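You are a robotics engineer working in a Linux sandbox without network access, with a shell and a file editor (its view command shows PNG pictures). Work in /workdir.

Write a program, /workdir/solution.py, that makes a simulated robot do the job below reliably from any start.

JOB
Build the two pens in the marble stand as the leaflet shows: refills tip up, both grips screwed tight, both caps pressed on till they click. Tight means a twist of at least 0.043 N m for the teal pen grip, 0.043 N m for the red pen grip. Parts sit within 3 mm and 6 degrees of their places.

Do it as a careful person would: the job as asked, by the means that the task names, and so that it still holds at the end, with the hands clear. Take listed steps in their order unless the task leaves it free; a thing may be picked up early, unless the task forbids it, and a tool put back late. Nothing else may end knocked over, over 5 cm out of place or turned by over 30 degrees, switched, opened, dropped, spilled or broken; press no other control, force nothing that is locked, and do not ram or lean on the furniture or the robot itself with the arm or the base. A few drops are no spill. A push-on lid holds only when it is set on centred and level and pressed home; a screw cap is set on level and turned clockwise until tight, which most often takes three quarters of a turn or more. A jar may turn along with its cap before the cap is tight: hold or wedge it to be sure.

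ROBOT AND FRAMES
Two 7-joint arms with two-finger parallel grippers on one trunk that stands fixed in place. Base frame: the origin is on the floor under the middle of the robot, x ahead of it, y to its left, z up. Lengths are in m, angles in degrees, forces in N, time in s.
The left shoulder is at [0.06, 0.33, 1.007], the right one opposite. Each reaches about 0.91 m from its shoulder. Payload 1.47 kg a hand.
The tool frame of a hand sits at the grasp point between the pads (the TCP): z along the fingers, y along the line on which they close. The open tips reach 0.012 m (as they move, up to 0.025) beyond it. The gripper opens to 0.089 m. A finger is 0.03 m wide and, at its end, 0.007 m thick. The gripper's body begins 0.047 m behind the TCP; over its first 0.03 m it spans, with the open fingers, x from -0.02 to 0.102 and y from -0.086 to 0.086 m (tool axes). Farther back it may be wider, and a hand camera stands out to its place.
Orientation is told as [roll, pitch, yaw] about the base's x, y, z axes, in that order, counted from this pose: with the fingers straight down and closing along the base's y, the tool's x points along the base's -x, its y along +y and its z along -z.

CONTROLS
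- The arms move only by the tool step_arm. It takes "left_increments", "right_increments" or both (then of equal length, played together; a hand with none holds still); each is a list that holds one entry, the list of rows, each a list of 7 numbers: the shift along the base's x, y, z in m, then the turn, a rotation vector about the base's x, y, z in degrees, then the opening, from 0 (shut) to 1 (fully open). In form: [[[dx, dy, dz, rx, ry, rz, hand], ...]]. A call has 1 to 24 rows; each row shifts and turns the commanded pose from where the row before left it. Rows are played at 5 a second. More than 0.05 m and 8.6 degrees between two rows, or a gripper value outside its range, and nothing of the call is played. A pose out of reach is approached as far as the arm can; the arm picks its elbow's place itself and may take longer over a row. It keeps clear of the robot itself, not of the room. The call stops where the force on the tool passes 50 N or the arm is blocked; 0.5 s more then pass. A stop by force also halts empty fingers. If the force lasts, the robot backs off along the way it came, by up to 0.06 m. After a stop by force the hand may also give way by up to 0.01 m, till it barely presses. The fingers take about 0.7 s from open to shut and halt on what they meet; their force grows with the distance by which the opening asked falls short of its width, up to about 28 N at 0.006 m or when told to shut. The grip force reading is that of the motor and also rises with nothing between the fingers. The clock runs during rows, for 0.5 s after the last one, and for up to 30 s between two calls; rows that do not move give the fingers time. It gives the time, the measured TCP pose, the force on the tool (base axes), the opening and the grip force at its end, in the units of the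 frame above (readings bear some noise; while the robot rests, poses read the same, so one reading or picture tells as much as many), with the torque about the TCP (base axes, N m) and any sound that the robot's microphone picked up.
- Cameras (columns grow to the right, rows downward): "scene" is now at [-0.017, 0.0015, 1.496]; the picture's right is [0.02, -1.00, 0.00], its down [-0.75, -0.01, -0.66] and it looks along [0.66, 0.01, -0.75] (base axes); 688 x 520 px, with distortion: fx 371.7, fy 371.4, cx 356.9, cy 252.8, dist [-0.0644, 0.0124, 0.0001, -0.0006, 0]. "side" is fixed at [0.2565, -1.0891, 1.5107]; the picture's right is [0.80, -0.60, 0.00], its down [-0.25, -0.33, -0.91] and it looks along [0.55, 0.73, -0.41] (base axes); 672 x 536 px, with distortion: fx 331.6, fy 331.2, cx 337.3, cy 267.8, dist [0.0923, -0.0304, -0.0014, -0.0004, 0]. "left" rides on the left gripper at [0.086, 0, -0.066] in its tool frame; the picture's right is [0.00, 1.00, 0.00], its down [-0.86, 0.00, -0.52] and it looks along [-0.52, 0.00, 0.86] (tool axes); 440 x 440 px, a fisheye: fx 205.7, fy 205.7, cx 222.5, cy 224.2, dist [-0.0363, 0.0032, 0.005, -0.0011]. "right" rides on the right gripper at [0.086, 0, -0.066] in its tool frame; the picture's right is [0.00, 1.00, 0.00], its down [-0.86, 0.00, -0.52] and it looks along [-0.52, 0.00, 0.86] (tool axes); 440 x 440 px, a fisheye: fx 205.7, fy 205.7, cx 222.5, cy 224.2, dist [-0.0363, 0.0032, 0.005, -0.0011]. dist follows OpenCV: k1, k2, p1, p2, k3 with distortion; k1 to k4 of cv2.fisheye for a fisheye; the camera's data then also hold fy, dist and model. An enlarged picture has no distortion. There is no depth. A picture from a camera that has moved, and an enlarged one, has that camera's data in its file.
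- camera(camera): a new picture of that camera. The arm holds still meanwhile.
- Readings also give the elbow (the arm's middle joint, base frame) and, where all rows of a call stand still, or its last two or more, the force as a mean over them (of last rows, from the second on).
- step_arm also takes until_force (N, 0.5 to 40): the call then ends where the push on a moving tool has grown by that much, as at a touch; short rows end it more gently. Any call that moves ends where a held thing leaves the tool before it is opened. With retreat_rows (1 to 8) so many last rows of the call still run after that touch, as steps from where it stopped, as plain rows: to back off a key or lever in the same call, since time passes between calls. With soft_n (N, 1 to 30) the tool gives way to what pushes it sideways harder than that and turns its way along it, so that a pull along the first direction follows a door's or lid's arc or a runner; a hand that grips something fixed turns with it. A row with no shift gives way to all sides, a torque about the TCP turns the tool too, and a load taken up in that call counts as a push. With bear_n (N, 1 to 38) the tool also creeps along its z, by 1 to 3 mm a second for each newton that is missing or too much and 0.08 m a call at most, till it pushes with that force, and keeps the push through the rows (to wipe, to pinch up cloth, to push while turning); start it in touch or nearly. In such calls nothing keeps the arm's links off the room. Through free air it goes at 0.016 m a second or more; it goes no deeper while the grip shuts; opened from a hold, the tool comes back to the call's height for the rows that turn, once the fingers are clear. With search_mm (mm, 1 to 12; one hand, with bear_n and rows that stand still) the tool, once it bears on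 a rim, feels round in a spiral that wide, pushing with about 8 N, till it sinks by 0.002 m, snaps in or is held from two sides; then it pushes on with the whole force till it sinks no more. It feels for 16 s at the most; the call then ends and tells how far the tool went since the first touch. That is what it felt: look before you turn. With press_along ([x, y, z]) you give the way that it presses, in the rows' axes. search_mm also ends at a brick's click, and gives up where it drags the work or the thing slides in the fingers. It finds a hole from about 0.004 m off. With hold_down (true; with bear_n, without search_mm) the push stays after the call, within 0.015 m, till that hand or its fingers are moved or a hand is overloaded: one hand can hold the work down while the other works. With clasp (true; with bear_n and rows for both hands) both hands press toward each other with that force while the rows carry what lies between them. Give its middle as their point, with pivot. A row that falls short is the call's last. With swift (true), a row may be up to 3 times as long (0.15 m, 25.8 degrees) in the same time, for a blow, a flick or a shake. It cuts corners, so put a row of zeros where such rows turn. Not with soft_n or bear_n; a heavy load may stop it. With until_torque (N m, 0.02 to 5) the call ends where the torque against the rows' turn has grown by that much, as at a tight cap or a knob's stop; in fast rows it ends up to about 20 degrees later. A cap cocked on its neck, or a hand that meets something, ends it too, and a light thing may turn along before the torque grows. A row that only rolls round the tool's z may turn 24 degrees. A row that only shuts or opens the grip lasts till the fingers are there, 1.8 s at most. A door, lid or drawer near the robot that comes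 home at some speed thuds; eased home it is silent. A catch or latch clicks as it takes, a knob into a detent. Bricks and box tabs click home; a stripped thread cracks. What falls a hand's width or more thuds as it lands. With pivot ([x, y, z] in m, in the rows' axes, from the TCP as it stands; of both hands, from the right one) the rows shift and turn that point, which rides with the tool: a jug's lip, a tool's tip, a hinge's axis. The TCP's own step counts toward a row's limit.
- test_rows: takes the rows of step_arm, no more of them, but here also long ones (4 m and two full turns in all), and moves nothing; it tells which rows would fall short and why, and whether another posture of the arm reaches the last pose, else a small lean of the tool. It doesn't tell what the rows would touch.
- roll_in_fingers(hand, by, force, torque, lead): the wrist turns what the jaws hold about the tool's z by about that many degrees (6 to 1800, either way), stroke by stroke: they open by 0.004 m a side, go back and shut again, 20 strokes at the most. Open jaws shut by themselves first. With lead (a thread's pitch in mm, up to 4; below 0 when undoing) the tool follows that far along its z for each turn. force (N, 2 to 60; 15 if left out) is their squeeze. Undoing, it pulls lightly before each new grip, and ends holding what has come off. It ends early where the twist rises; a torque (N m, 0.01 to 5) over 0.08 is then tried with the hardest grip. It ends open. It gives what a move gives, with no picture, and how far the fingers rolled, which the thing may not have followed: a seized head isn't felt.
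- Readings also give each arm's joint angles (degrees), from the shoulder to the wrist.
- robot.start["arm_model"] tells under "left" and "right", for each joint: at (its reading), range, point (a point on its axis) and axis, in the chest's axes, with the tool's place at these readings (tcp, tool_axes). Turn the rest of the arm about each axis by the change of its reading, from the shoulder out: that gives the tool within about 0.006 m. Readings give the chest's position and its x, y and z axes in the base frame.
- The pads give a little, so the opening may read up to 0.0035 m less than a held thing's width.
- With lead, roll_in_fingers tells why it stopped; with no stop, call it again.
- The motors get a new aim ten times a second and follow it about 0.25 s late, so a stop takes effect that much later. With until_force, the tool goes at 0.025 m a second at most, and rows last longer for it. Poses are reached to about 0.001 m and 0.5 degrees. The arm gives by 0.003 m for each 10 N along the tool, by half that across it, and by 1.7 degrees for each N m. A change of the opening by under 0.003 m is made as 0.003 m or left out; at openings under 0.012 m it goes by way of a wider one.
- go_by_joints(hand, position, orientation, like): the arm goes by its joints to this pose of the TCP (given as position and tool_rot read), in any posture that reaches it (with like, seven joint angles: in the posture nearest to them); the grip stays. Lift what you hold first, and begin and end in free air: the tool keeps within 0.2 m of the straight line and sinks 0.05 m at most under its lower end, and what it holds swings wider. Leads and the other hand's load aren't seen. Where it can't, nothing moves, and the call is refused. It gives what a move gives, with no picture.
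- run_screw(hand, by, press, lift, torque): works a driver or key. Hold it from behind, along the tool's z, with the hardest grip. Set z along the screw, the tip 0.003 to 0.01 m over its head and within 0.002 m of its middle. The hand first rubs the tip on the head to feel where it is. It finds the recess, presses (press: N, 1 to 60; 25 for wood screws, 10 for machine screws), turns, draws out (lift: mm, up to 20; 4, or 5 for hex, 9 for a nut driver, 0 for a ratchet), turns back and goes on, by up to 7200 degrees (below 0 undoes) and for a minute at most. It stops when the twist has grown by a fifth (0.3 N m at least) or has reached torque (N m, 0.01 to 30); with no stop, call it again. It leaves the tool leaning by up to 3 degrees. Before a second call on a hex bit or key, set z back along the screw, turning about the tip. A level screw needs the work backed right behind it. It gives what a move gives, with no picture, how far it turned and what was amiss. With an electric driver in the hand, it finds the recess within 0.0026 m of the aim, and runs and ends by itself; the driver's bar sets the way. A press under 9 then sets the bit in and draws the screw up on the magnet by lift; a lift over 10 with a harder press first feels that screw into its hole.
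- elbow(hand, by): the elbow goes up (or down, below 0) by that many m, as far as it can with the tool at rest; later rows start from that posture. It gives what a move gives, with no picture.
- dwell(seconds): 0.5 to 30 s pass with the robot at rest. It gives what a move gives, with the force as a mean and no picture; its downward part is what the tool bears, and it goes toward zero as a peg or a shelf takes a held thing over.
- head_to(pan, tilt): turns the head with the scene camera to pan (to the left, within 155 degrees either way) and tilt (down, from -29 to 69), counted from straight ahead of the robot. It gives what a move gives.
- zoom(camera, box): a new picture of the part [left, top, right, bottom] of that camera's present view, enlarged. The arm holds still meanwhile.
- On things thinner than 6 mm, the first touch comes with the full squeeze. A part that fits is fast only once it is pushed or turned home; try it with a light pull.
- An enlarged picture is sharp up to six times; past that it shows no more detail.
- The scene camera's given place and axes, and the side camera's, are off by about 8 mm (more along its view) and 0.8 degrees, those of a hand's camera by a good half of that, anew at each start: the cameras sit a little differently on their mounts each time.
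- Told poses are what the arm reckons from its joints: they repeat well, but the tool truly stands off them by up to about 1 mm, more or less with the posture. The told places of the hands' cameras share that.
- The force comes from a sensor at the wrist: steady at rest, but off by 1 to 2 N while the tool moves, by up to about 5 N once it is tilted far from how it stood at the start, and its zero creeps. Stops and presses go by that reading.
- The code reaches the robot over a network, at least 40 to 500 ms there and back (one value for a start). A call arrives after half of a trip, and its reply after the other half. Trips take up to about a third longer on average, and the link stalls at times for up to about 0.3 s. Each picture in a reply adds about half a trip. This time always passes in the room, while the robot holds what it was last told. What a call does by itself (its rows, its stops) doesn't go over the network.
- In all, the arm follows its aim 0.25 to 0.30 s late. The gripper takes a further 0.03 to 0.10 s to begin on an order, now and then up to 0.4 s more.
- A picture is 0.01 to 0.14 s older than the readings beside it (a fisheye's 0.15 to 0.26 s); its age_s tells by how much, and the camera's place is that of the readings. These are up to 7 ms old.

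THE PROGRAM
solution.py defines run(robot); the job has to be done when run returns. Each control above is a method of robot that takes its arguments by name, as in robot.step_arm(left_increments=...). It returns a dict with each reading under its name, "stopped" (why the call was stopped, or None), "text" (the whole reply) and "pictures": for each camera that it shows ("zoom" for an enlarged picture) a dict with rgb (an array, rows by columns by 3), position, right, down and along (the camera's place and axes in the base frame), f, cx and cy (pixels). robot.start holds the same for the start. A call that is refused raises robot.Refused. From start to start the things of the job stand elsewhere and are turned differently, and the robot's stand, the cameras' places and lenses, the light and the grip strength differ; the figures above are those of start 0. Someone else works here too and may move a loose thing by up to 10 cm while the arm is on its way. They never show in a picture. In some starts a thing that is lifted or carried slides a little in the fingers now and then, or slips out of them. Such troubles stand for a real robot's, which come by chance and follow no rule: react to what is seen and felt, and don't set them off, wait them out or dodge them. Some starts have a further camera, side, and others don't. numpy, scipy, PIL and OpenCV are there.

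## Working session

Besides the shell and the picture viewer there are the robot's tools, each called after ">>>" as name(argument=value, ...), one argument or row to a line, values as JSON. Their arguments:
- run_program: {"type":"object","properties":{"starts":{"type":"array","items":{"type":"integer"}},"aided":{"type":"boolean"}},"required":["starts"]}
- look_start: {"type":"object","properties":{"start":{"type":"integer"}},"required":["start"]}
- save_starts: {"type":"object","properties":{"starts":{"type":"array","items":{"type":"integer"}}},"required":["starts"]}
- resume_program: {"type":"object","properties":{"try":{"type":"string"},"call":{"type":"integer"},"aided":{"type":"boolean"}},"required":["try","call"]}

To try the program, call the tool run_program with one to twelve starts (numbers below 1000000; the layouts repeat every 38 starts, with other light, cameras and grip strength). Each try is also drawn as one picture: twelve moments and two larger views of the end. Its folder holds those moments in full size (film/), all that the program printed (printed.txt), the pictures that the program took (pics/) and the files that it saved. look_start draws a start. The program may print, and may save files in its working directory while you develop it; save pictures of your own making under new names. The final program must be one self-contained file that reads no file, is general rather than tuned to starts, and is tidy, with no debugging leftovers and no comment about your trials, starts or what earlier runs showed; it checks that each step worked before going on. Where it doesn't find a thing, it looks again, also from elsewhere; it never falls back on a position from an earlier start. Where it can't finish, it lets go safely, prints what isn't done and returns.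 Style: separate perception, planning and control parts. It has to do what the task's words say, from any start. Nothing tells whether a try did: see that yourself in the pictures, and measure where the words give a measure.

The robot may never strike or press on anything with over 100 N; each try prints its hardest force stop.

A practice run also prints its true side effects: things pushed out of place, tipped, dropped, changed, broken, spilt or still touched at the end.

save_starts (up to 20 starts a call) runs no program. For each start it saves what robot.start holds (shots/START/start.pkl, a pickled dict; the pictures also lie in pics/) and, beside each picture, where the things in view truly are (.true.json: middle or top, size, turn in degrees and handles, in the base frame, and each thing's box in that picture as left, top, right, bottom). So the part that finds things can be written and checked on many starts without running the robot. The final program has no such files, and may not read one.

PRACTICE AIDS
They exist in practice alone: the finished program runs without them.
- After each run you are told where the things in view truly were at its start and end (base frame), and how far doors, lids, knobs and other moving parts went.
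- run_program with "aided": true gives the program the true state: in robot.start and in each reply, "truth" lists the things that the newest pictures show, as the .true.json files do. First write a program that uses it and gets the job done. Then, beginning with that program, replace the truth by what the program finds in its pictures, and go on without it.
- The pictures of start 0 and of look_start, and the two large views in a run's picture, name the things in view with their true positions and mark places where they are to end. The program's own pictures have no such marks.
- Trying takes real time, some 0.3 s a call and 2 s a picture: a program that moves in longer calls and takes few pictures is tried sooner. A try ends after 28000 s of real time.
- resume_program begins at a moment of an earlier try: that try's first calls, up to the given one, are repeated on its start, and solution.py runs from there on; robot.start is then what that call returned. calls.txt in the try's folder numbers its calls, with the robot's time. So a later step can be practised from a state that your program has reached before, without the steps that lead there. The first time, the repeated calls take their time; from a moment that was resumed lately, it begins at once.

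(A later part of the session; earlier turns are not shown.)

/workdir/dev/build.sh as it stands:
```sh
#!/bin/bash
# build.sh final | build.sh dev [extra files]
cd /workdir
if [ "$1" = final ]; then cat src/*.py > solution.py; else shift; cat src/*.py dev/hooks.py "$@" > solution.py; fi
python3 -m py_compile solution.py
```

```bash
cd /workdir; cat src/70_control* src/75_workshop*
```

```text
# ======================================================================================
# Control: one hand with its camera
# ======================================================================================

class Link:
    """The robot and its latest readings."""

    def __init__(self, robot):
        self.robot = robot
        self.readings = robot.start

    def call(self, control, **arguments):
        try:
            reply = getattr(self.robot, control)(**arguments)
        except self.robot.Refused as refusal:
            raise Trouble(f'{control} was refused: {refusal}') from refusal
        if 'left_position' in reply:
            self.readings = reply
        return reply


class Hand:
    """Moves one arm and takes pictures with its camera. `aim` mirrors the commanded pose."""

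    def __init__(self, link, side):
        self.link, self.side = link, side
        self.arm = ArmModel(link.readings, side)
        self.lens = link.readings['pictures'][side]
        self.correction = Pose(np.zeros(3))     # of the camera's place on its mount
        self.offset = np.zeros(3)               # makes its readings agree with the other hand's
        self.aim = self.pose
        self.asked = self.opening

    def reading(self, name):
        return np.array(self.link.readings[f'{self.side}_{name}'], float)

    @property
    def pose(self):
        return Pose(self.reading('position') + self.offset, axes_from_told(self.reading('tool_rot')))

    @property
    def opening(self):
        return float(self.reading('opening'))

    @property
    def force(self):
        return self.reading('contact_force')

    def play(self, poses, **options):
        """Plays poses as rows, with the opening last asked for, and gives the last reply."""
        for first in range(0, len(poses), 24):
            line = [self.aim, *poses[first:first + 24]]
            rows = [[*map(float, b.p - a.p), *map(float, turn_vector(b.R @ a.R.T)), min(self.asked / FULL_OPENING, 1.0)]
                    for a, b in zip(line[:-1], line[1:])]
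            reply = self.link.call('step_arm', **{f'{self.side}_increments': [rows]}, **options)
            self.aim = self.pose if 'bear_n' in options else self.nearest_on(line) if reply['stopped'] else line[-1]
            if reply['stopped']:
                break
        return reply

    def nearest_on(self, line):
        """The pose along a line of poses that lies nearest to the tool."""
        poses = [a.toward(b, share) for a, b in zip(line[:-1], line[1:]) for share in np.linspace(0, 1, 11)]
        return min(poses, key=lambda pose: np.hypot(*(np.array(pose.gap(self.pose)) * [1, 0.001])))

    def cut(self, poses, pace, spin=8.0):
        """Straight stretches through poses, cut into steps of at most a pace and a spin."""
        steps, last = [], self.aim
        for pose in poses:
            distance, angle = last.gap(pose)
            count = int(np.ceil(max(distance / pace, angle / spin, 1e-6)))
            steps += [last.toward(pose, (k + 1) / count) for k in range(count)]
            last = pose
        return steps

    def move(self, *poses, pace=0.025):
        """Moves through free air."""
        reply = self.play(self.cut(poses + poses[-1:], pace))
        distance, angle = self.pose.gap(poses[-1])
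        if not reply['stopped'] and (distance > 0.0015 or angle > 0.7):
            self.aim = self.pose
            reply = self.play(self.cut(poses[-1:] * 2, pace))
            distance, angle = self.pose.gap(poses[-1])
        if reply['stopped'] or distance > 0.005 or angle > 2.5:
            self.aim = self.pose
            raise Trouble(f"the {self.side} hand did not arrive: {reply['stopped'] or 'it fell short'}")

    def follow(self, legs):
        """Moves along the legs of a route, and pauses at its corners so as not to cut them."""
        poses = []
        for leg in legs:
            if max(np.array(leg[0].gap(leg[-1])) / [0.0005, 0.2]) > 1:
                poses += leg[1:] + leg[-1:]
        if poses:
            self.move(*poses[:-1], pace=0.04)

    def settle(self, goal, tolerance=0.0005):
        """Nudges the tool toward a goal while it reads more than a level tolerance off."""
        for _ in range(2):
            miss = goal.p - self.pose.p
            if np.hypot(*miss[:2]) > tolerance or abs(miss[2]) > 0.001:
                self.play([self.aim.shifted(0.7 * miss)] * 2)

    def feel_down(self, depth, force, pace=0.002):
        """Goes down by a depth unless it meets a force first; tells whether it met one."""
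        return bool(self.play(self.cut([self.aim.shifted(-depth * UP)], pace), until_force=force)['stopped'])

    def search_down(self, width):
        """Feels round in a spiral for the hole that the held part has just missed."""
        self.play([self.aim] * 3, bear_n=8, search_mm=1000 * width, press_along=[0, 0, -1])

    def push(self, limit):
        """Pushes straight down, harder and harder up to a force, until a click is heard; tells whether it was."""
        start, zero, clicked = self.pose, self.force[2], False
        for _ in range(20):
            drift = (self.pose.p - start.p) * [1, 1, 0]
            reply = self.play(self.cut([self.aim.shifted(-0.0025 * UP - drift)] * 2, 0.001))
            clicked = bool(reply.get('heard'))
            if clicked or reply['stopped'] or self.force[2] - zero > limit or self.pose.p[2] < start.p[2] - 0.012:
                break
        self.play(self.cut([start], 0.005))
        return clicked

    def grip(self, opening):
        self.asked = opening
        self.play([self.aim] * 2)

    def swing_to(self, pose, joints):
        """Goes to a pose by the joints, to take up a new posture."""
        self.link.call('go_by_joints', hand=self.side, position=(pose.p - self.offset).tolist(),
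                       orientation=told_from_axes(pose.R), like=[float(q) for q in joints])
        self.aim = self.pose

    def fisheye_pixels(self, points):
        local = (self.pose @ CAMERA_MOUNT @ self.correction).inverse(points)
        off_axis = np.hypot(local[:, 0], local[:, 1]) + 1e-9
        angle = np.arctan2(off_axis, local[:, 2])
        bent = angle * (1 + sum(k * angle ** (2 * n + 2) for n, k in enumerate(self.lens['dist'])))
        return np.array([self.lens['cx'], self.lens['cy']]) + local[:, :2] * (self.lens['f'] * bent / off_axis)[:, None]

    def look(self, points, margin=0.012):
        """An enlarged picture that shows these points with a margin round them."""
        points = np.atleast_2d(points)
        pixels = self.fisheye_pixels(np.vstack([points + margin * d for d in np.vstack([np.eye(3), -np.eye(3)])]))
        size = np.array(self.lens['rgb'].shape[1::-1])
        half = float(np.clip(np.ptp(pixels, axis=0).max() / 2, 34, 130))
        middle = np.clip((pixels.min(axis=0) + pixels.max(axis=0)) / 2, half, size - half)
        box = [int(round(v)) for v in (*(middle - half), *(middle + half))]
        picture = self.link.call('zoom', camera=self.side, box=box)['pictures']['zoom']
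        axes = Rotation.from_matrix(np.array([picture['right'], picture['down'], picture['along']]).T).as_matrix()
        camera = Pose(picture['position'] + self.offset, axes).toward(self.pose @ CAMERA_MOUNT, 0.5)
        return View(picture['rgb'], picture['f'], (picture['cx'], picture['cy']), camera @ self.correction,
                    camera @ CAMERA_MOUNT.inverse, self.opening)


# ======================================================================================
# Control: both hands at the table
# ======================================================================================

TABLE_GUESS = 0.74          # only starts the search; the height is measured on the stand
LOOKOUTS = ((-0.15, 0.16, 0.32), (-0.07, 0.22, 0.30), (-0.24, 0.13, 0.28))      # from the stand, to either side
HIGH = 1.12                 # at this height the hands clear everything on the tables


@dataclass
class Load:
    """A part in a hand."""
    hand: Hand
    part: Part
    held: Pose              # its pose in the tool frame
    width: float            # the opening read when it was gripped


class Workshop:
    """Moves the hands about the table, looks at it, and takes things up and puts them down."""

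    def __init__(self, robot):
        link = Link(robot)
        self.hands = {side: Hand(link, side) for side in SIDES}
        self.arms = [hand.arm for hand in self.hands.values()]
        self.scene = Scene()
        self.load = None
        self.lookouts = itertools.cycle(LOOKOUTS)

    def outline(self, hand):
        """Points of what a hand holds, in its tool frame."""
        return [self.load.held(self.load.part.kind.shape.skin)] if self.load and self.load.hand is hand else []

    def travel(self, hand, goal, opening=None):
        """Goes over the things to a pose; the fingers take a new opening on the way, once aloft."""
        widest = max(hand.asked, opening or 0)
        up, *rest = route(self.scene, hand.arm, hand.aim, goal, widest, self.outline(hand))
        if opening is None or abs(opening - hand.asked) < 0.001:
            return hand.follow([up, *rest])
        hand.follow([up])
        hand.asked = opening
        hand.follow(rest)
        if abs(hand.opening - opening) > 0.002:
            hand.grip(opening)

    def parking(self, hand):
        return in_plane(hand.arm, [0.36, 0.46 * np.sign(hand.arm.shoulder[1]), HIGH], 12)

    def take_over(self, side):
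        """Gets the other hand out of the way and gives this one."""
        other = self.hands[SIDES[side == 'left']]
        if other.pose.gap(self.parking(other))[0] > 0.02:
            self.travel(other, self.parking(other))
        return self.hands[side]

    def get_ready(self):
        """Raises both hands and brings the arms into a posture with the elbows up."""
        for hand in self.hands.values():
            hand.move(hand.arm.within_reach(hand.aim.shifted(UP * (HIGH + 0.01 - hand.aim.p[2]))), pace=0.04)
        waiting = sorted(self.hands.values(), key=lambda hand: abs(hand.pose.p[1]))
        for (x, y), hand in itertools.product(((0.45, 0.30), (0.48, 0.22), (0.42, 0.40)), list(waiting)):
            pose = in_plane(hand.arm, [x, y * np.sign(hand.arm.shoulder[1]), HIGH + 0.01], 15)
            if hand in waiting:
                with contextlib.suppress(Trouble):
                    hand.swing_to(pose, [hand.arm.bearing(pose.p), -20, 0, 115, 0, 70, 0])
                    waiting.remove(hand)
        for hand in waiting:
            hand.move(*traverse(hand.arm, hand.aim, self.parking(hand))[1:], pace=0.04)

    def overhead(self, hand, low, high, table):
        """An overhead view of a stretch of the table, from where the hand is."""
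        ys = np.linspace(low[1], high[1], 1 + round((high[1] - low[1]) / 0.3))
        tiles = [hand.look([(x, y, table) for x in (low[0], high[0]) for y in pair], 0.008) for pair in zip(ys[:-1], ys[1:])]
        return overhead_view(tiles, low, high, table)

    def find_stand(self):
        """Looks for the stand with either hand, from several places."""
        for (x, y), hand in itertools.product(((0.50, 0.17), (0.58, 0.25), (0.42, 0.14)), self.hands.values()):
            pose = hand.arm.within_reach(in_plane(hand.arm, [x, y * np.sign(hand.arm.shoulder[1]), HIGH], 15))
            hand.move(*traverse(hand.arm, hand.aim, pose)[1:], pace=0.04)
            self.scene.stand = find_stand([self.overhead(hand, (0.45, -0.33), (0.95, 0.33), TABLE_GUESS)], TABLE_GUESS)
            if self.scene.stand:
                return
        raise Trouble('the stand was not found')

    def calibrate(self, hand):
        """Finds how a hand's camera sits on its mount; gives the stand's pose as that hand sees it."""
        scene, fits = self.scene, ([], [])
        hand.correction = Pose(np.zeros(3))
        top = scene.stand.at(STAND_TOP)
        for tilt, roll, back in ((30, 0, 0.02), (18, 55, 0.02), (8, 0, 0.06), (18, -55, 0.02), (45, 0, 0.02)):
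            pose = in_plane(hand.arm, top - back * level(hand.arm.bearing(top)), tilt, roll)
            self.travel(hand, aloft(scene, hand.arm, pose, FULL_OPENING))
            view = hand.look([scene.stand(place + STAND_TOP * UP) for place in SOCKET_PLACES.values()], 0.035)
            for found, fit in zip(fits, find_sockets(view, scene.stand)):
                found += [fit] if fit.quality > 0.7 else []
        if min(map(len, fits)) < 3:
            raise Trouble(f'the {hand.side} camera did not see the sockets')
        correction, (teal, red), scatter = calibrate_camera(fits)
        if scatter > 4 or abs(apart(teal, red) - apart(*SOCKET_PLACES.values())) > 0.002:
            raise Trouble(f'the views of the {hand.side} camera do not agree')
        hand.correction = correction
        return upright((teal + red) / 2 - STAND_TOP * UP, heading(teal - red) - 90)

    def calibrate_both(self):
        """Calibrates both cameras, and makes both hands agree on the stand's place."""
        seen = {}
        for side in SIDES:
            self.scene.stand = seen[side] = self.calibrate(self.take_over(side))
        if seen['left'].gap(seen['right'])[0] > 0.005:
            raise Trouble("the hands do not agree on the stand's place")
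        self.scene.stand = seen['left'].toward(seen['right'], 0.5)
        for side, hand in self.hands.items():
            hand.offset = self.scene.stand.p - seen[side].p
            hand.aim = hand.aim.shifted(hand.offset)

    def close_up(self, place, reach):
        hands = sorted(self.hands.values(), key=lambda hand: apart(hand.pose.p, place))
        return [hand.look(place, reach) for hand in hands]

    def survey(self):
        """Looks over the whole table with both hands; from other places while parts are missing."""
        scene = self.scene
        for x, y, height in itertools.islice(self.lookouts, len(LOOKOUTS)):
            for hand in sorted(self.hands.values(), key=lambda hand: abs(hand.pose.p[1])):
                point = scene.stand([x, y * np.sign(hand.arm.shoulder[1]), height])
                point[1] = np.sign(hand.arm.shoulder[1]) * max(np.sign(hand.arm.shoulder[1]) * point[1], 0.08)
                self.travel(hand, aloft(scene, hand.arm, in_plane(hand.arm, point, 18), hand.asked, self.outline(hand)))
            low, high = scene.stand.p[:2] + (-0.26, -0.31), scene.stand.p[:2] + (0.17, 0.36)
            views = [self.overhead(hand, low, high, scene.table) for hand in self.hands.values()]
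            scene.in_hand = [self.load.part] if self.load else []
            survey(scene, views, self.close_up)
            if all(scene.missing(kind) <= 0 for kind in KINDS):
                return

    def refind(self, hand, part, span):
        pose = refind(hand.look(part.skin, span + 0.006), self.scene, part, span)
        if not pose:
            raise Trouble(f'the {part.kind.name} is not where it was')
        part.pose = pose

    def hover(self, hand, tool, part, opening):
        """The pose above a grasp at which the finger tips clear the part."""
        tips = tool(box_corners(gripper_boxes(opening)[:1]))[:, 2].min()
        return hand.arm.within_reach(tool.shifted(UP * (part.skin[:, 2].max() + 0.012 - tips)), 0.004)

    def take(self, pick):
        """Looks at a part from above and from close by, grips it and lifts it a little."""
        hand, part = self.take_over(pick.side), pick.part
        self.travel(hand, aloft(self.scene, hand.arm, pick.tool, pick.opening), pick.opening)
        self.refind(hand, part, 0.008)
        hand.follow([climb(hand.arm, self.hover(hand, pick.tool, part, pick.opening), hand.aim)[::-1]])
        self.refind(hand, part, 0.003)
        self.scene.failed_grasps.append(pick.tool)
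        self.lower_fingers(hand, pick)
        tool = hand.pose
        hand.grip(0)
        if not part.kind.widths[0] - 0.004 < hand.opening < pick.width + 0.002:
            hand.grip(pick.opening)
            raise Trouble(f'the fingers did not close on the {part.kind.name}')
        held = tool.inverse @ part.pose
        self.load = Load(hand, part, held.shifted(-EY * held.at(part.kind.shape.length / 2)[1]), hand.opening)
        self.scene.loose.remove(part)
        self.scene.failed_grasps.pop()
        hand.move(hand.aim.shifted(0.025 * UP), pace=0.005)
        self.check_load()

    def lower_fingers(self, hand, pick):
        """Brings the open fingers down round a part; round a low one until they touch what it lies on."""
        tool = pick.tool
        above = self.hover(hand, tool, pick.part, pick.opening)
        hand.move(above)
        tips = tool(box_corners(gripper_boxes(pick.opening)[:1]))[:, 2].min()
        touching = tips - self.scene.support(pick.part.middle) < 0.0025
        met = hand.feel_down(above.p[2] - tool.p[2] - 0.004, 3, pace=0.004)
        if not met:
            hand.settle(tool.shifted(0.004 * UP))
            met = hand.feel_down(0.008 if touching else 0.004, 3, pace=0.001)
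        if met:
            hand.move(hand.aim.shifted(TIP_HEIGHT * UP))
        if hand.pose.p[2] > tool.p[2] + 0.0025:
            raise Trouble(f'the fingers met something beside the {pick.part.kind.name}')

    def check_load(self):
        if self.load.hand.opening < self.load.width - 0.0035:
            name, self.load = self.load.part.kind.name, None
            raise Trouble(f'the {name} slipped out of the fingers')

    def let_go(self, opening):
        """Opens the fingers and gives the part that they held."""
        load, self.load = self.load, None
        load.part.pose = load.hand.pose @ load.held
        load.hand.grip(opening)
        return load.part

    def put_down(self, rest):
        """Sets the load down on the table in a pose."""
        load = self.load
        self.travel(load.hand, (rest @ load.held.inverse).shifted(0.03 * UP))
        self.check_load()
        load.hand.feel_down(0.045, 3, pace=0.004)
        self.let_go(load.width + 0.016).pose = rest
        self.scene.loose.append(load.part)

    def inspect(self, hand, colour, low, high):
        """Yields slanting views of a stretch of a pen, each from another side."""
        ends = [self.scene.in_pen(colour, height).p for height in (low, high)]
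        for tool in viewpoints(self.scene, hand.arm, np.mean(ends, axis=0), hand.asked)[:3]:
            self.travel(hand, tool)
            yield hand.look(ends, 0.02)
```

```bash
cd /workdir; cat src/80_job*; cat dev/hooks.py
```

```text
# ======================================================================================
# The job
# ======================================================================================

TIGHT = 0.07                # N m; the twist asked for, and room for the sensor's error
THREAD = 1100               # about how far a grip turns before it is tight
SOCKET_PLAY = 5.0           # how far tightening turns a barrel in its socket
HARDEST_PUSH = 43           # N
ATTEMPTS = 6


@dataclass(frozen=True)
class Step:
    action: object
    kind: Kind
    colour: str
    outcome: str

    def __str__(self):
        return f"the {self.colour} pen's {self.kind.name} {self.outcome}"


class Job:
    """The leaflet's steps, each checked, and tried again after a fresh look if it goes wrong."""

    def __init__(self, robot):
        self.shop = Workshop(robot)
        self.scene = self.shop.scene
        self.done = set()
        finishes = {GRIPS: [(self.screw, 'screwed tight')],
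                    CAPS: [(self.turn_clip, 'turned to the front'), (self.press, 'pressed on'),
                           (self.check_clip, 'checked for its clip')]}
        self.steps = [Step(action, kind, colour, outcome) for kind, colour in itertools.product(KINDS, COLOURS)
                      for action, outcome in [(self.fit, 'put in place'), *finishes.get(kind, [])]]

    def steps_left(self):
        return [step for step in self.steps if step not in self.done]

    def prepare(self):
        self.shop.get_ready()
        for _ in range(ATTEMPTS):
            try:
                self.shop.find_stand()
                return self.shop.calibrate_both()
            except Trouble as trouble:
                print(f'Trouble with getting ready: {trouble}.')
        raise Trouble('the cameras could not be calibrated')

    def work(self):
        self.prepare()
        failures, surveyed = collections.Counter(), False
        while self.steps_left():
            step = self.steps_left()[0]
            try:
                if not surveyed:
                    self.recover(step, failures[step])
                    surveyed = True
                step.action(step.kind, step.colour)
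                self.done.add(step)
            except Trouble as trouble:
                print(f'Trouble with getting {step}: {trouble}.')
                failures[step] += 1
                surveyed = False
                if failures[step] == ATTEMPTS:
                    return

    def recover(self, step, failures):
        """Frees empty fingers, looks over the table, and puts a load down that keeps failing."""
        shop = self.shop
        with contextlib.suppress(Trouble):
            if shop.load:
                shop.check_load()
        for hand in shop.hands.values():
            if not shop.outline(hand) and hand.asked == 0:
                hand.grip(hand.opening + 0.012)
        shop.survey()
        if shop.load and failures > 1:
            self.put_aside(step.colour)

    def put_aside(self, colour):
        shop, load = self.shop, self.shop.load
        rest = plan_putting(self.scene, shop.arms, load.hand.side, load.part, load.held, colour)
        if not rest:
            raise Trouble(f'there is no room to put the {load.part.kind.name} down')
        shop.take_over(load.hand.side)
        shop.put_down(rest)

    def finish(self):
        """Lets go of anything that is still held, and takes the hands away."""
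        shop = self.shop
        if shop.load:
            with contextlib.suppress(Trouble):
                self.put_aside(self.steps_left()[0].colour)
        for hand in shop.hands.values():
            with contextlib.suppress(Trouble):
                if not shop.outline(hand) and hand.asked == 0:
                    hand.grip(hand.opening + 0.012)
                if self.scene.stand:
                    shop.travel(hand, shop.parking(hand))

    # ---- putting a part in place ----

    def fit(self, kind, colour):
        """Puts a part into a pen; if one is unaccounted for, it may be there already."""
        shop, scene = self.shop, self.scene
        place = kind.seat + kind.travel
        if shop.load or scene.missing(kind, colour if kind.coloured else None) <= 0 or not self.seen_at(kind, colour, place):
            if not shop.load:
                shop.take(self.choose(kind, colour))
            if not any(self.insert(colour) for _ in range(3)):
                raise Trouble('it does not go in')
            shop.let_go(kind.widths[1] + 0.012)
            if not self.seen_at(kind, colour, place):
                raise Trouble('it is not seen in its place')
        scene.pens[colour].append(Part(kind, colour if kind.coloured else None, scene.in_pen(colour, place)))

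    def choose(self, kind, colour):
        """The pick of a part for a pen; a part that lies awkwardly is first shifted."""
        shop, parts = self.shop, self.scene.supply(kind, colour)
        if not parts:
            raise Trouble('the part was not found')
        pick = plan_pick(self.scene, shop.arms, parts, colour)
        shift = None if pick else plan_shift(self.scene, shop.arms, parts, colour)
        if shift:
            shop.take(shift[0])
            shop.put_down(shift[1])
            pick = plan_pick(self.scene, shop.arms, parts, colour)
        if not pick:
            raise Trouble('no hand can get at the part')
        return pick

    def line_up(self, colour):
        """Holds the load beside a pen's mouth, and measures both in one picture. Gives the pose
        that the part would have on the socket's floor."""
        shop, scene, load = self.shop, self.scene, self.shop.load
        hand, kind = shop.take_over(load.hand.side), load.part.kind
        placing = plan_placing(scene, hand.arm, load.part, load.held, colour)
        if not placing:
            raise Trouble('the hand cannot bring it to the pen')
        over = scene.in_pen(colour, kind.entry + 0.008) @ upright(np.zeros(3), placing[1])
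        tool = over @ load.held.inverse
        forward = unit(np.cross(UP, tool.R[:, 1]))
        shop.travel(hand, tool.shifted(forward * (-0.022 if forward @ ((tool @ CAMERA_MOUNT).p - over.p) > -0.015 else 0.022)))
        shop.check_load()
        guess = hand.pose @ load.held
        mouth = scene.in_pen(colour, min(kind.entry, NECK.z1)).p
        views = [hand.look([guess.p, guess.at(min(kind.shape.length, CAP.length)), mouth], 0.018)]
        if kind.shape.length > CAP.length:
            views.append(hand.look([guess.p, guess.at(kind.shape.length)], 0.016))
        pose = find_in_hand(views, kind, views[0].tool @ load.held, scene.solids())
        if not pose:
            raise Trouble('it is not seen in the fingers')
        load.held = views[0].tool.inverse @ pose
        floor = find_pen(views[0], scene, colour, {BARRELS: SOCKET, CAPS: RING}.get(kind, BARREL_TOP), [(kind.shape, pose)])
        if floor is None:
            raise Trouble('the pen is not where it was')
        return Pose(floor, over.R)

    def insert(self, colour):
        """Lowers the load into a pen, feeling for the mouth if it misses; tells whether it went in."""
        floor, load = self.line_up(colour), self.shop.load
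        hand, kind = load.hand, load.part.kind
        tool = floor.shifted((kind.entry + 0.003) * UP) @ load.held.inverse
        hand.move(tool.shifted(0.004 * UP), tool, pace=0.01)
        hand.settle(tool)

        def height():
            return (hand.pose @ load.held).p[2] - floor.p[2]

        low = release_height(kind, load.held) - 0.002
        for attempt in range(3):
            if attempt:
                hand.search_down(0.003)
            hand.feel_down(max(height() - low, 0), 3)
            self.shop.check_load()
            if height() < kind.engaged:
                return True
        return False

    def inspector(self, colour):
        """The hand that is at the stand; if neither is, the one on that pen's side."""
        pen = self.scene.in_pen(colour, 0).p
        return self.shop.take_over(min(self.shop.hands.values(), key=lambda hand: apart(hand.pose.p, pen)).side)

    def seen_at(self, kind, colour, height, tolerance=0.003):
        """Whether a part is seen in a pen with its foot at this height."""
        low = STAND_TOP - SOCKET_FLOOR if kind is BARRELS else SHOULDER
        views = self.shop.inspect(self.inspector(colour), colour, low, kind.seat + kind.shape.length)
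        heights = (find_on_pen(view, self.scene, colour, kind) for view in views)
        return any(seen is not None and abs(seen - height) < tolerance for seen in heights)

    # ---- turning and pressing a part on its pen ----

    def pinpoint(self, hand, colour):
        """The foot of the top part of a pen, from where the hand is. A part that has come off
        has to be put in place anew."""
        part = self.scene.pens[colour][-1]
        foot = find_top_part(hand.look(part.skin, 0.008), self.scene, part)
        if foot is None:
            self.doubt(colour)
        return foot

    def doubt(self, colour):
        part = self.scene.pens[colour].pop()
        self.done -= {step for step in self.steps if step.kind is part.kind and step.colour == colour}
        raise Trouble(f'the {part.kind.name} is not seen on the pen')

    def reach_for(self, hand, sweep, colour, azimuth):
        """Brings the open fingers round the top part of a pen, and gives that part's foot."""
        shop, part = self.shop, self.scene.pens[colour][-1]
        shop.travel(hand, shop.hover(hand, sweep.tool(part.pose.p, azimuth), part, sweep.opening), sweep.opening)
        foot = self.pinpoint(hand, colour)
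        tool = sweep.tool(foot, azimuth)
        above = shop.hover(hand, tool, part, sweep.opening)
        hand.move(above)
        if hand.feel_down(above.p[2] - tool.p[2], 4, pace=0.004):
            raise Trouble('the fingers met something on the pen')
        hand.settle(tool)
        return foot

    def clasp(self, hand, kind):
        hand.grip(0)
        if not kind.widths[0] - 0.004 < hand.opening < kind.widths[1] + 0.002:
            raise Trouble(f'the fingers did not close on the {kind.name}')

    def screw(self, kind, colour):
        """Turns the grip stroke by stroke, until two strokes in a row meet the full twist at once."""
        part = self.scene.pens[colour][-1]
        sweep = plan_sweep(self.scene, self.shop.arms, part, colour)
        hand, step = self.shop.take_over(sweep.side), 8 if sweep.tilt else 20
        foot = self.reach_for(hand, sweep, colour, sweep.high)
        turned = firm = 0
        while True:
            self.clasp(hand, kind)
            hand.play([hand.aim.shifted(-0.001 * UP)])
            met = turned > THREAD and hand.play(sweep.arc(hand.aim, foot, sweep.high - 30, 3), until_torque=TIGHT)['stopped']
            firm, end = (firm + 1, sweep.high - 45) if met else (0, sweep.low)
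            hand.play(sweep.arc(hand.aim, foot, end, 5 if met else step))
            turned += sweep.high - end
            if firm == 2:
                break
            hand.grip(sweep.opening)
            if turned > 2 * THREAD:
                raise Trouble('it does not get tight')
            hand.play(sweep.arc(hand.aim, foot, sweep.high, step) + [sweep.tool(foot, sweep.high)])
            hand.settle(sweep.tool(foot, sweep.high), 0.0007)
        hand.play(sweep.arc(hand.aim, foot, end + SOCKET_PLAY, 2.5))
        hand.grip(sweep.opening)
        if not self.seen_at(kind, colour, kind.seat, 0.0015):
            raise Trouble('it is not down on its seat')
        part.pose = self.scene.in_pen(colour, kind.seat)

    def clip_heading(self, hand, colour):
        part = self.scene.pens[colour][-1]
        for view in self.shop.inspect(hand, colour, SHOULDER, CAPS.seat + CAP.length):
            foot = find_top_part(view, self.scene, part)
            if foot is not None:
                return find_clip(view, upright(foot), colour)
        self.doubt(colour)

    def turn_clip(self, kind, colour, tolerance=2.5):
        """Turns a cap on its pen until its clip faces the front."""
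        sweep = plan_sweep(self.scene, self.shop.arms, self.scene.pens[colour][-1], colour)
        for _ in range(7):
            clip = self.clip_heading(self.inspector(colour), colour)
            error = wrap(self.scene.stand.yaw + 180 - clip)
            if abs(error) < tolerance:
                return
            hand = self.shop.take_over(sweep.side)
            azimuth, end = sweep.stroke_for(clip, error)
            foot = self.reach_for(hand, sweep, colour, azimuth)
            self.clasp(hand, kind)
            hand.play(sweep.arc(hand.aim, foot, end, 6))
            hand.grip(sweep.opening)
        raise Trouble('the clip does not come to the front')

    def check_clip(self, kind, colour):
        self.turn_clip(kind, colour, 4.5)

    def press(self, kind, colour):
        """Presses a cap on with the shut finger tips till it clicks."""
        shop, part = self.shop, self.scene.pens[colour][-1]
        side, tool = plan_press(shop.arms, part.pose.at(CAP.length))
        hand = shop.take_over(side)
        shop.travel(hand, tool.shifted(0.025 * UP), 0.0)
        tool = tool.shifted(self.pinpoint(hand, colour) - part.pose.p + 0.005 * UP)
        hand.move(tool)
        hand.settle(tool)
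        if not hand.feel_down(0.012, 2, pace=0.001):
            self.doubt(colour)
        clicked = hand.push(HARDEST_PUSH)
        if not self.seen_at(kind, colour, kind.seat, 0.002 if clicked else 0.0006):
            raise Trouble('it did not click home')
        part.pose = self.scene.in_pen(colour, kind.seat)


def run(robot):
    job = Job(robot)
    try:
        job.work()
    except Trouble as trouble:
        print(f'Stopped: {trouble}.')
    job.finish()
    for step in job.steps_left():
        print(f'Not done: {step}.')

# ---- development hooks (never part of the final file) ----
import pickle, time, traceback, builtins
DEV={'n':0,'truth':{},'calls':0,'clock':0,'fits':[]}
_log=open('log.txt','w')
def log(*a):
    builtins.print('[%d %.0f]'%(DEV['calls'],DEV['clock']),*a,file=_log,flush=True)
def print(*a):
    builtins.print('[%d]'%DEV['calls'],*a); log('!!!',*a)
def mm(v): return (np.asarray(v)*1000).round(1).tolist()
def _shape_name(shape):
    return next((k for k,v in globals().items() if v is shape and k.isupper()),'shape')
_fit_shape=fit_shape
def fit_shape(views,shape,guess,freedoms,solids=(),colour=None):
    fit=_fit_shape(views,shape,guess,freedoms,solids,colour)
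    DEV['n']+=1
    tags=[getattr(v,'tag','o') for v in views]
    log('  fit%d'%DEV['n'],_shape_name(shape),'q%.2f'%fit.quality,mm(fit.pose.p),'d',mm(fit.pose.p-guess.p),'ax',np.degrees(fit.pose.axis).round(1).tolist(),'yaw %.1f'%fit.pose.yaw,tags)
    P=lambda p:(p.p,p.R)
    DEV['fits'].append(dict(n=DEV['n'],tags=tags,shape=_shape_name(shape),guess=P(guess),pose=P(fit.pose),q=fit.quality,colour=colour,
        free=[(f.direction,f.span,f.sigma,f.pivot) for f in freedoms],solids=[(_shape_name(s),P(p)) for s,p in solids]))
    return fit
_look=Hand.look
def _look2(self,points,margin=0.012):
    v=_look(self,points,margin); v.tag=DEV['calls']
    DEV.setdefault('views',{})[v.tag]=dict(f=v.f,c=v.centre,cp=v.camera.p,cR=v.camera.R,tp=v.tool.p,tR=v.tool.R,op=v.opening,side=self.side,truth=DEV['truth'])
    return v
Hand.look=_look2
_call=Link.call
def _call2(self,control,**a):
    DEV['calls']+=1
    try: r=_call(self,control,**a)
    except Trouble as e: log('   refused',str(e)[:200]); raise
    DEV['clock']=r.get('clock',DEV['clock'])
    if r.get('truth'): DEV['truth']=r['truth']
    extra={k:v for k,v in r.items() if k not in('text','pictures','truth','clock','taken') and not k.startswith(('left','right','chest','head','stopped in')) and v}
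    if 'stopped' in extra: extra['stopped']=extra['stopped'][:110]
    if control!='zoom':
        s='left' if ('left_increments' in a or a.get('hand')=='left') else 'right'
        log('   .',s[0],control if control!='step_arm' else len(a[s+'_increments'][0]),{k:v for k,v in a.items() if 'incr' not in k and k not in('like','position','orientation','hand')} or '',mm(r[s+'_position']),'F',r[s+'_contact_force'],'T',r[s+'_torque'],'op',r[s+'_opening'],'q',[round(q) for q in r[s+'_joint angles']],extra or '')
    return r
Link.call=_call2
def _traced(owner,name,after=None):
    f=getattr(owner,name) if owner else globals()[name]
    def g(*a,**k):
        if owner: log('>>',name,*[x if isinstance(x,str) else getattr(x,'name',None) or getattr(x,'side','') for x in a[1:]])
        r=f(*a,**k)
        if after: log('<<',name,after(r,*a))
        return r
    if owner: setattr(owner,name,g)
    else: globals()[name]=g
def _true(word): return [(t['name'],mm(t['centre']),t.get('yaw'),t.get('tilt')) for t in DEV['truth'] if word in t['name'] and 'rack' not in t['name']]
def _parts(scene): return '\n'+'\n'.join('      %s %s %s ax %s'%(p.colour,p.kind.name,mm(p.middle),p.pose.axis.round(2)) for p in scene.loose)+'\n      '+str([(n,mm(p.p),round(p.yaw,1)) for n in('stand','leaflet','rack','board') for p in[getattr(scene,n)] if p])
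for _n in ('fit','screw','press','insert','recover','reach_for','turn_clip','put_aside'): _traced(Job,_n)
for _n in ('take','put_down'): _traced(Workshop,_n)
_traced(Workshop,'calibrate',lambda r,s,h:(mm(h.correction.p),turn_vector(h.correction.R).round(2).tolist(),mm(r.p),round(r.yaw,2)))
_traced(None,'calibrate_camera',lambda r,*a:(mm(r[1]),round(r[2],2),list(map(len,a[0]))))
_traced(None,'survey',lambda r,scene,*a:_parts(scene))
_traced(None,'plan_pick',lambda r,*a:r and (r.side,'tilt',round(angle_between(r.held.axis,-UP)),'held',mm(r.held.p),'gap',r.gap,'az',round(heading(r.tool.R[:,0]))))
_traced(None,'plan_sweep',lambda r,*a:(r.side,r.tilt,round(r.low),round(r.high)))
_traced(None,'refind',lambda r,v,s,part,span:(r and mm(r.at(part.kind.shape.length/2)),sorted(_true(part.kind.name),key=lambda t:np.linalg.norm(np.array(t[1])/1000-part.middle))[:1]))
_traced(None,'find_in_hand',lambda r,v,kind,g,s:(r and mm(r.at(kind.shape.length/2)),'guess',mm(g.at(kind.shape.length/2)),sorted(_true(kind.name),key=lambda t:np.linalg.norm(np.array(t[1])/1000-g.p))[:1]))
_traced(None,'find_on_pen',lambda r,v,s,c,kind:(r and round((r-kind.seat)*1000,2),[t for t in _true(kind.name)+(_true('barrel') if kind is GRIPS else []) if apart(np.array(t[1])/1000,s.in_pen(c,0).p)<.02]))
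_traced(None,'plan_press',lambda r,*a:(r[0],round(angle_between(r[1].axis,-UP))))
_traced(None,'plan_shift',lambda r,*a:r and (r[0].side,r[0].width,mm(r[1].p)))
_traced(None,'find_clip',lambda r,v,cap,c:(round(r,1),_true(c+' pen cap')))
_run=run
def run(robot):
    try: _run(robot)
    except Exception:
        log(traceback.format_exc()); builtins.print(traceback.format_exc()[-900:])
    pickle.dump(dict(views=DEV.get('views'),fits=DEV['fits'],states=DEV.get('states')),open('dev.pkl','wb'))
    builtins.print('clock',DEV['clock'],'calls',DEV['calls'])
_steps_left=Job.steps_left
def _state(job):
    P=lambda p:p and (p.p.tolist(),p.R.tolist()); PP=lambda q:(KINDS.index(q.kind),q.colour,P(q.pose)); s=job.scene
    return dict(calls=DEV['calls'],fix={n:P(getattr(s,n)) for n in('stand','leaflet','rack','board')},loose=[PP(q) for q in s.loose],pens={c:[PP(q) for q in s.pens[c]] for c in COLOURS},
      hands={k:(P(h.aim),h.asked,P(h.correction),h.offset.tolist(),{a:(v if a!='rgb' else None) for a,v in h.lens.items() if a in('f','cx','cy','dist','rgb')}) for k,h in job.shop.hands.items()},done=[str(x) for x in job.done],start=DEV['start'])
def _steps_left2(self):
    if not self.shop.load and self.scene.stand and DEV.get('saved')!=DEV['calls']:
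        DEV['saved']=DEV['calls']; DEV.setdefault('states',{})[DEV['calls']]=_state(self)
    return _steps_left(self)
Job.steps_left=_steps_left2
RESUME=None
_init=Job.__init__
def _init2(self,robot):
    J=lambda x:{k:J(v) for k,v in x.items()} if isinstance(x,dict) else np.asarray(x).tolist()
    if not RESUME:
        DEV['start']={k:J(robot.start[k]) for k in('arm_model','chest position','chest axes')}
        return _init(self,robot)
    R=RESUME; DEV['calls']=R['calls']; DEV['start']=R['start']; P=lambda p:p and Pose(np.array(p[0]),np.array(p[1])); PP=lambda q:Part(KINDS[q[0]],q[1],P(q[2]))
    robot.start.update(R['start']); robot.start['pictures']={k:dict(h[4],rgb=np.zeros((440,440,3))) for k,h in R['hands'].items()}
    _init(self,robot); s=self.scene
    for n,p in R['fix'].items(): setattr(s,n,P(p))
    s.loose=[PP(q) for q in R['loose']]; s.pens={c:[PP(q) for q in R['pens'][c]] for c in COLOURS}
    for k,h in self.shop.hands.items():
        e=R['hands'][k]; h.aim,h.asked,h.correction,h.offset=P(e[0]),e[1],P(e[2]),np.array(e[3])
    self.done={x for x in self.steps if str(x) in R['done']}
    self.prepare=lambda:None
    first=[R.get('skip_survey',True)]; rec=self.recover
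    def recover(*a):
        if first[0]: first[0]=False
        else: rec(*a)
    self.recover=recover
Job.__init__=_init2
```

```bash
cd /workdir; cat dev/lg.sh; cat dev/devlib.py; cat dev/refit.py; cat dev/resume.sh; ls runs | tail -14
```

```text
#!/bin/bash
# lg.sh RUN FROM TO [grep -v pattern]
awk -v a=$2 -v b=$3 '{n=substr($1,2)+0; if ($1 ~ /^\[/) keep=(n>=a && n<=b); if (keep) print}' /workdir/runs/$1/log.txt | grep -v "${4:-XXXX}" | sed 's/ T \[[^]]*\]//; s/np.float64//g; s/stopped in row//; s/the force on the tool changed by as much as was asked.*/FORCE/; s/, /,/g' | cut -c1-${W:-210}
import glob,pickle,sys
src=''.join(open(f).read() for f in sorted(glob.glob('/workdir/src/*.py')))
exec(compile(src,'all_src','exec'),globals())
def overlay(view,fit,shape,solids=(),scale=1,gamma=0.7,text=None):
    im=(255*(view.rgb/255)**gamma).astype('u1')
    im=cv2.resize(im,None,fx=scale,fy=scale)
    pts,n=visible_edges(view,shape,fit.pose,solids)
    if len(pts):
        px,found=match_edges(view,pts,n,2.0)
        for u,f in zip((view.project(pts)+.5)*scale-.5,found): cv2.circle(im,(int(round(u[0])),int(round(u[1]))),0 if scale==1 else 1,(0,255,0) if f else (255,0,255),-1)
    cv2.putText(im,text or '%.2f'%fit.quality,(5,15),0,0.5,(255,255,0))
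    return im
def sheet(ims,cols=3,out='/workdir/pics/m.png'):
    h=max(i.shape[0] for i in ims); w=max(i.shape[1] for i in ims)
    W=np.zeros((h*(-(-len(ims)//cols)),w*cols,3),'u1')
    for k,i in enumerate(ims): W[k//cols*h:k//cols*h+i.shape[0],k%cols*w:k%cols*w+i.shape[1]]=i
    cv2.imwrite(out,W[...,::-1])
def xview(e,corr=None):
    pic=e['pic']; h=e['h']
    tool=Pose(np.array(e['read'][h+'_position']),axes_from_told(e['read'][h+'_tool_rot']))
    U,_,V=np.linalg.svd(np.array([pic['right'],pic['down'],pic['along']]).T)
    cam=Pose(np.array(pic['position']),U@V).toward(tool@CAMERA_MOUNT,0.5)
    return View(pic,cam if corr is None else cam@corr,tool,e['read'][h+'_opening'])
def load_survey(d):
    o=pickle.load(open(d+'/survey.pkl','rb')); V={'left':[],'right':[]}
    for e in o['views']:
        V[e['side']].append(View(e['rgb'],e['f'],e['c'],Pose(e['cp'],e['cR']),Pose(e['tp'],e['tR']),e['op']))
    return V,list(o['truth'].values())
import os,re
from PIL import Image
def run_views(d):
    d=d if d.startswith('/') else '/workdir/runs/'+d
    ps=sorted(glob.glob(d+'/pics/*_zoom.png'),key=lambda f:int(os.path.basename(f).split('_')[0])); vs=sorted(glob.glob(d+'/view*.npz'),key=lambda f:int(re.findall(r'\d+',os.path.basename(f))[0]))
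    ps=ps[len(ps)-len(vs):]; out={}
    for p,f in zip(ps,vs):
        e=np.load(f); v=View(np.array(Image.open(p).convert('RGB')),float(e['f']),e['c'],Pose(e['cp'],e['cR']),Pose(e['tp'],e['tR']),float(e['op']))
        v.tag=int(re.findall(r'\d+',os.path.basename(f))[0]); v.pic=int(os.path.basename(p).split('_')[0]); v.side=str(e['side']); out[v.tag]=v
    return out
def load_run(d):
    d=d if d.startswith('/') else '/workdir/runs/'+d
    o=pickle.load(open(d+'/dev.pkl','rb')); V={}
    pics=sorted(glob.glob(d+'/pics/*_zoom.png'),key=lambda f:int(os.path.basename(f).split('_')[0]))
    tags=sorted(o['views']); pics=pics[len(pics)-len(tags):]
    class Lazy(dict):
        def __missing__(s,k):
            e=o['views'][k]; p=pics[tags.index(k)]
            v=View(np.array(Image.open(p).convert('RGB')),e['f'],e['c'],Pose(e['cp'],e['cR']),Pose(e['tp'],e['tR']),e['op'])
            v.tag=k; v.side=e['side']; v.truth=e['truth']; v.file=p; s[k]=v; return v
    L=Lazy(); L.tags=tags
    return L,o['fits']
def fit_of(f): return Fit(Pose(*f['pose']),f['q'],[])
def solids_of(f): return [(globals()[n],Pose(*p)) for n,p in f['solids']]
def frees_of(f): return [Freedom(*x) for x in f['free']]
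exec(open('/workdir/dev/devlib.py').read())
V,F=load_run(sys.argv[1]); ims=[]
for f in F:
    if (f['shape'] in sys.argv[2:] or str(f['n']) in sys.argv[2:]) and 'o' not in f['tags']:
        vs=[V[t] for t in f['tags']]; S=globals()[f['shape']]
        r=fit_shape(vs,S,Pose(*f['guess']),frees_of(f),solids_of(f),f['colour'])
        print(f['n'],f['tags'],'q %.2f -> %.2f'%(f['q'],r.quality),((r.pose.p-f['pose'][0])*1000).round(1))
        for v in vs[:2]:
            pts=v.project(r.pose(S.skin)); c=(pts.min(0)+pts.max(0))/2; s=max(np.ptp(pts,axis=0).max()*.75,40)
            im=overlay(v,r,S,solids_of(f),scale=3); im=cv2.getRectSubPix(im,(int(6*s),int(6*s)),tuple(map(float,c*3)))
            im=cv2.resize(im,(400,400),interpolation=cv2.INTER_AREA); cv2.putText(im,'%d %.2f'%(f['n'],r.quality),(5,15),0,0.5,(255,255,0)); ims.append(im)
sheet(ims[:12],4)
#!/bin/bash
# resume.sh RUN [CALL] [extra]: lists saved states, or builds a dev solution that resumes at CALL
cd /workdir
python3 - "$@" <<'PY'
import pickle,sys,numpy as np
S=pickle.load(open('/workdir/runs/%s/dev.pkl'%sys.argv[1],'rb'))['states']
if len(sys.argv)<3: print({k:len(v['done']) for k,v in S.items()})
else: open('/workdir/dev/_resume.py','w').write('from numpy import array\nRESUME='+repr(S[int(sys.argv[2])])+'\n')
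PY
[ -n "$2" ] && dev/build.sh dev dev/_resume.py $3
024_start12
025_start40
026_start106
026_start107
026_start111
026_start113
026_start122
026_start76
026_start77
026_start80
026_start82
026_start86
026_start91
026_start99
```

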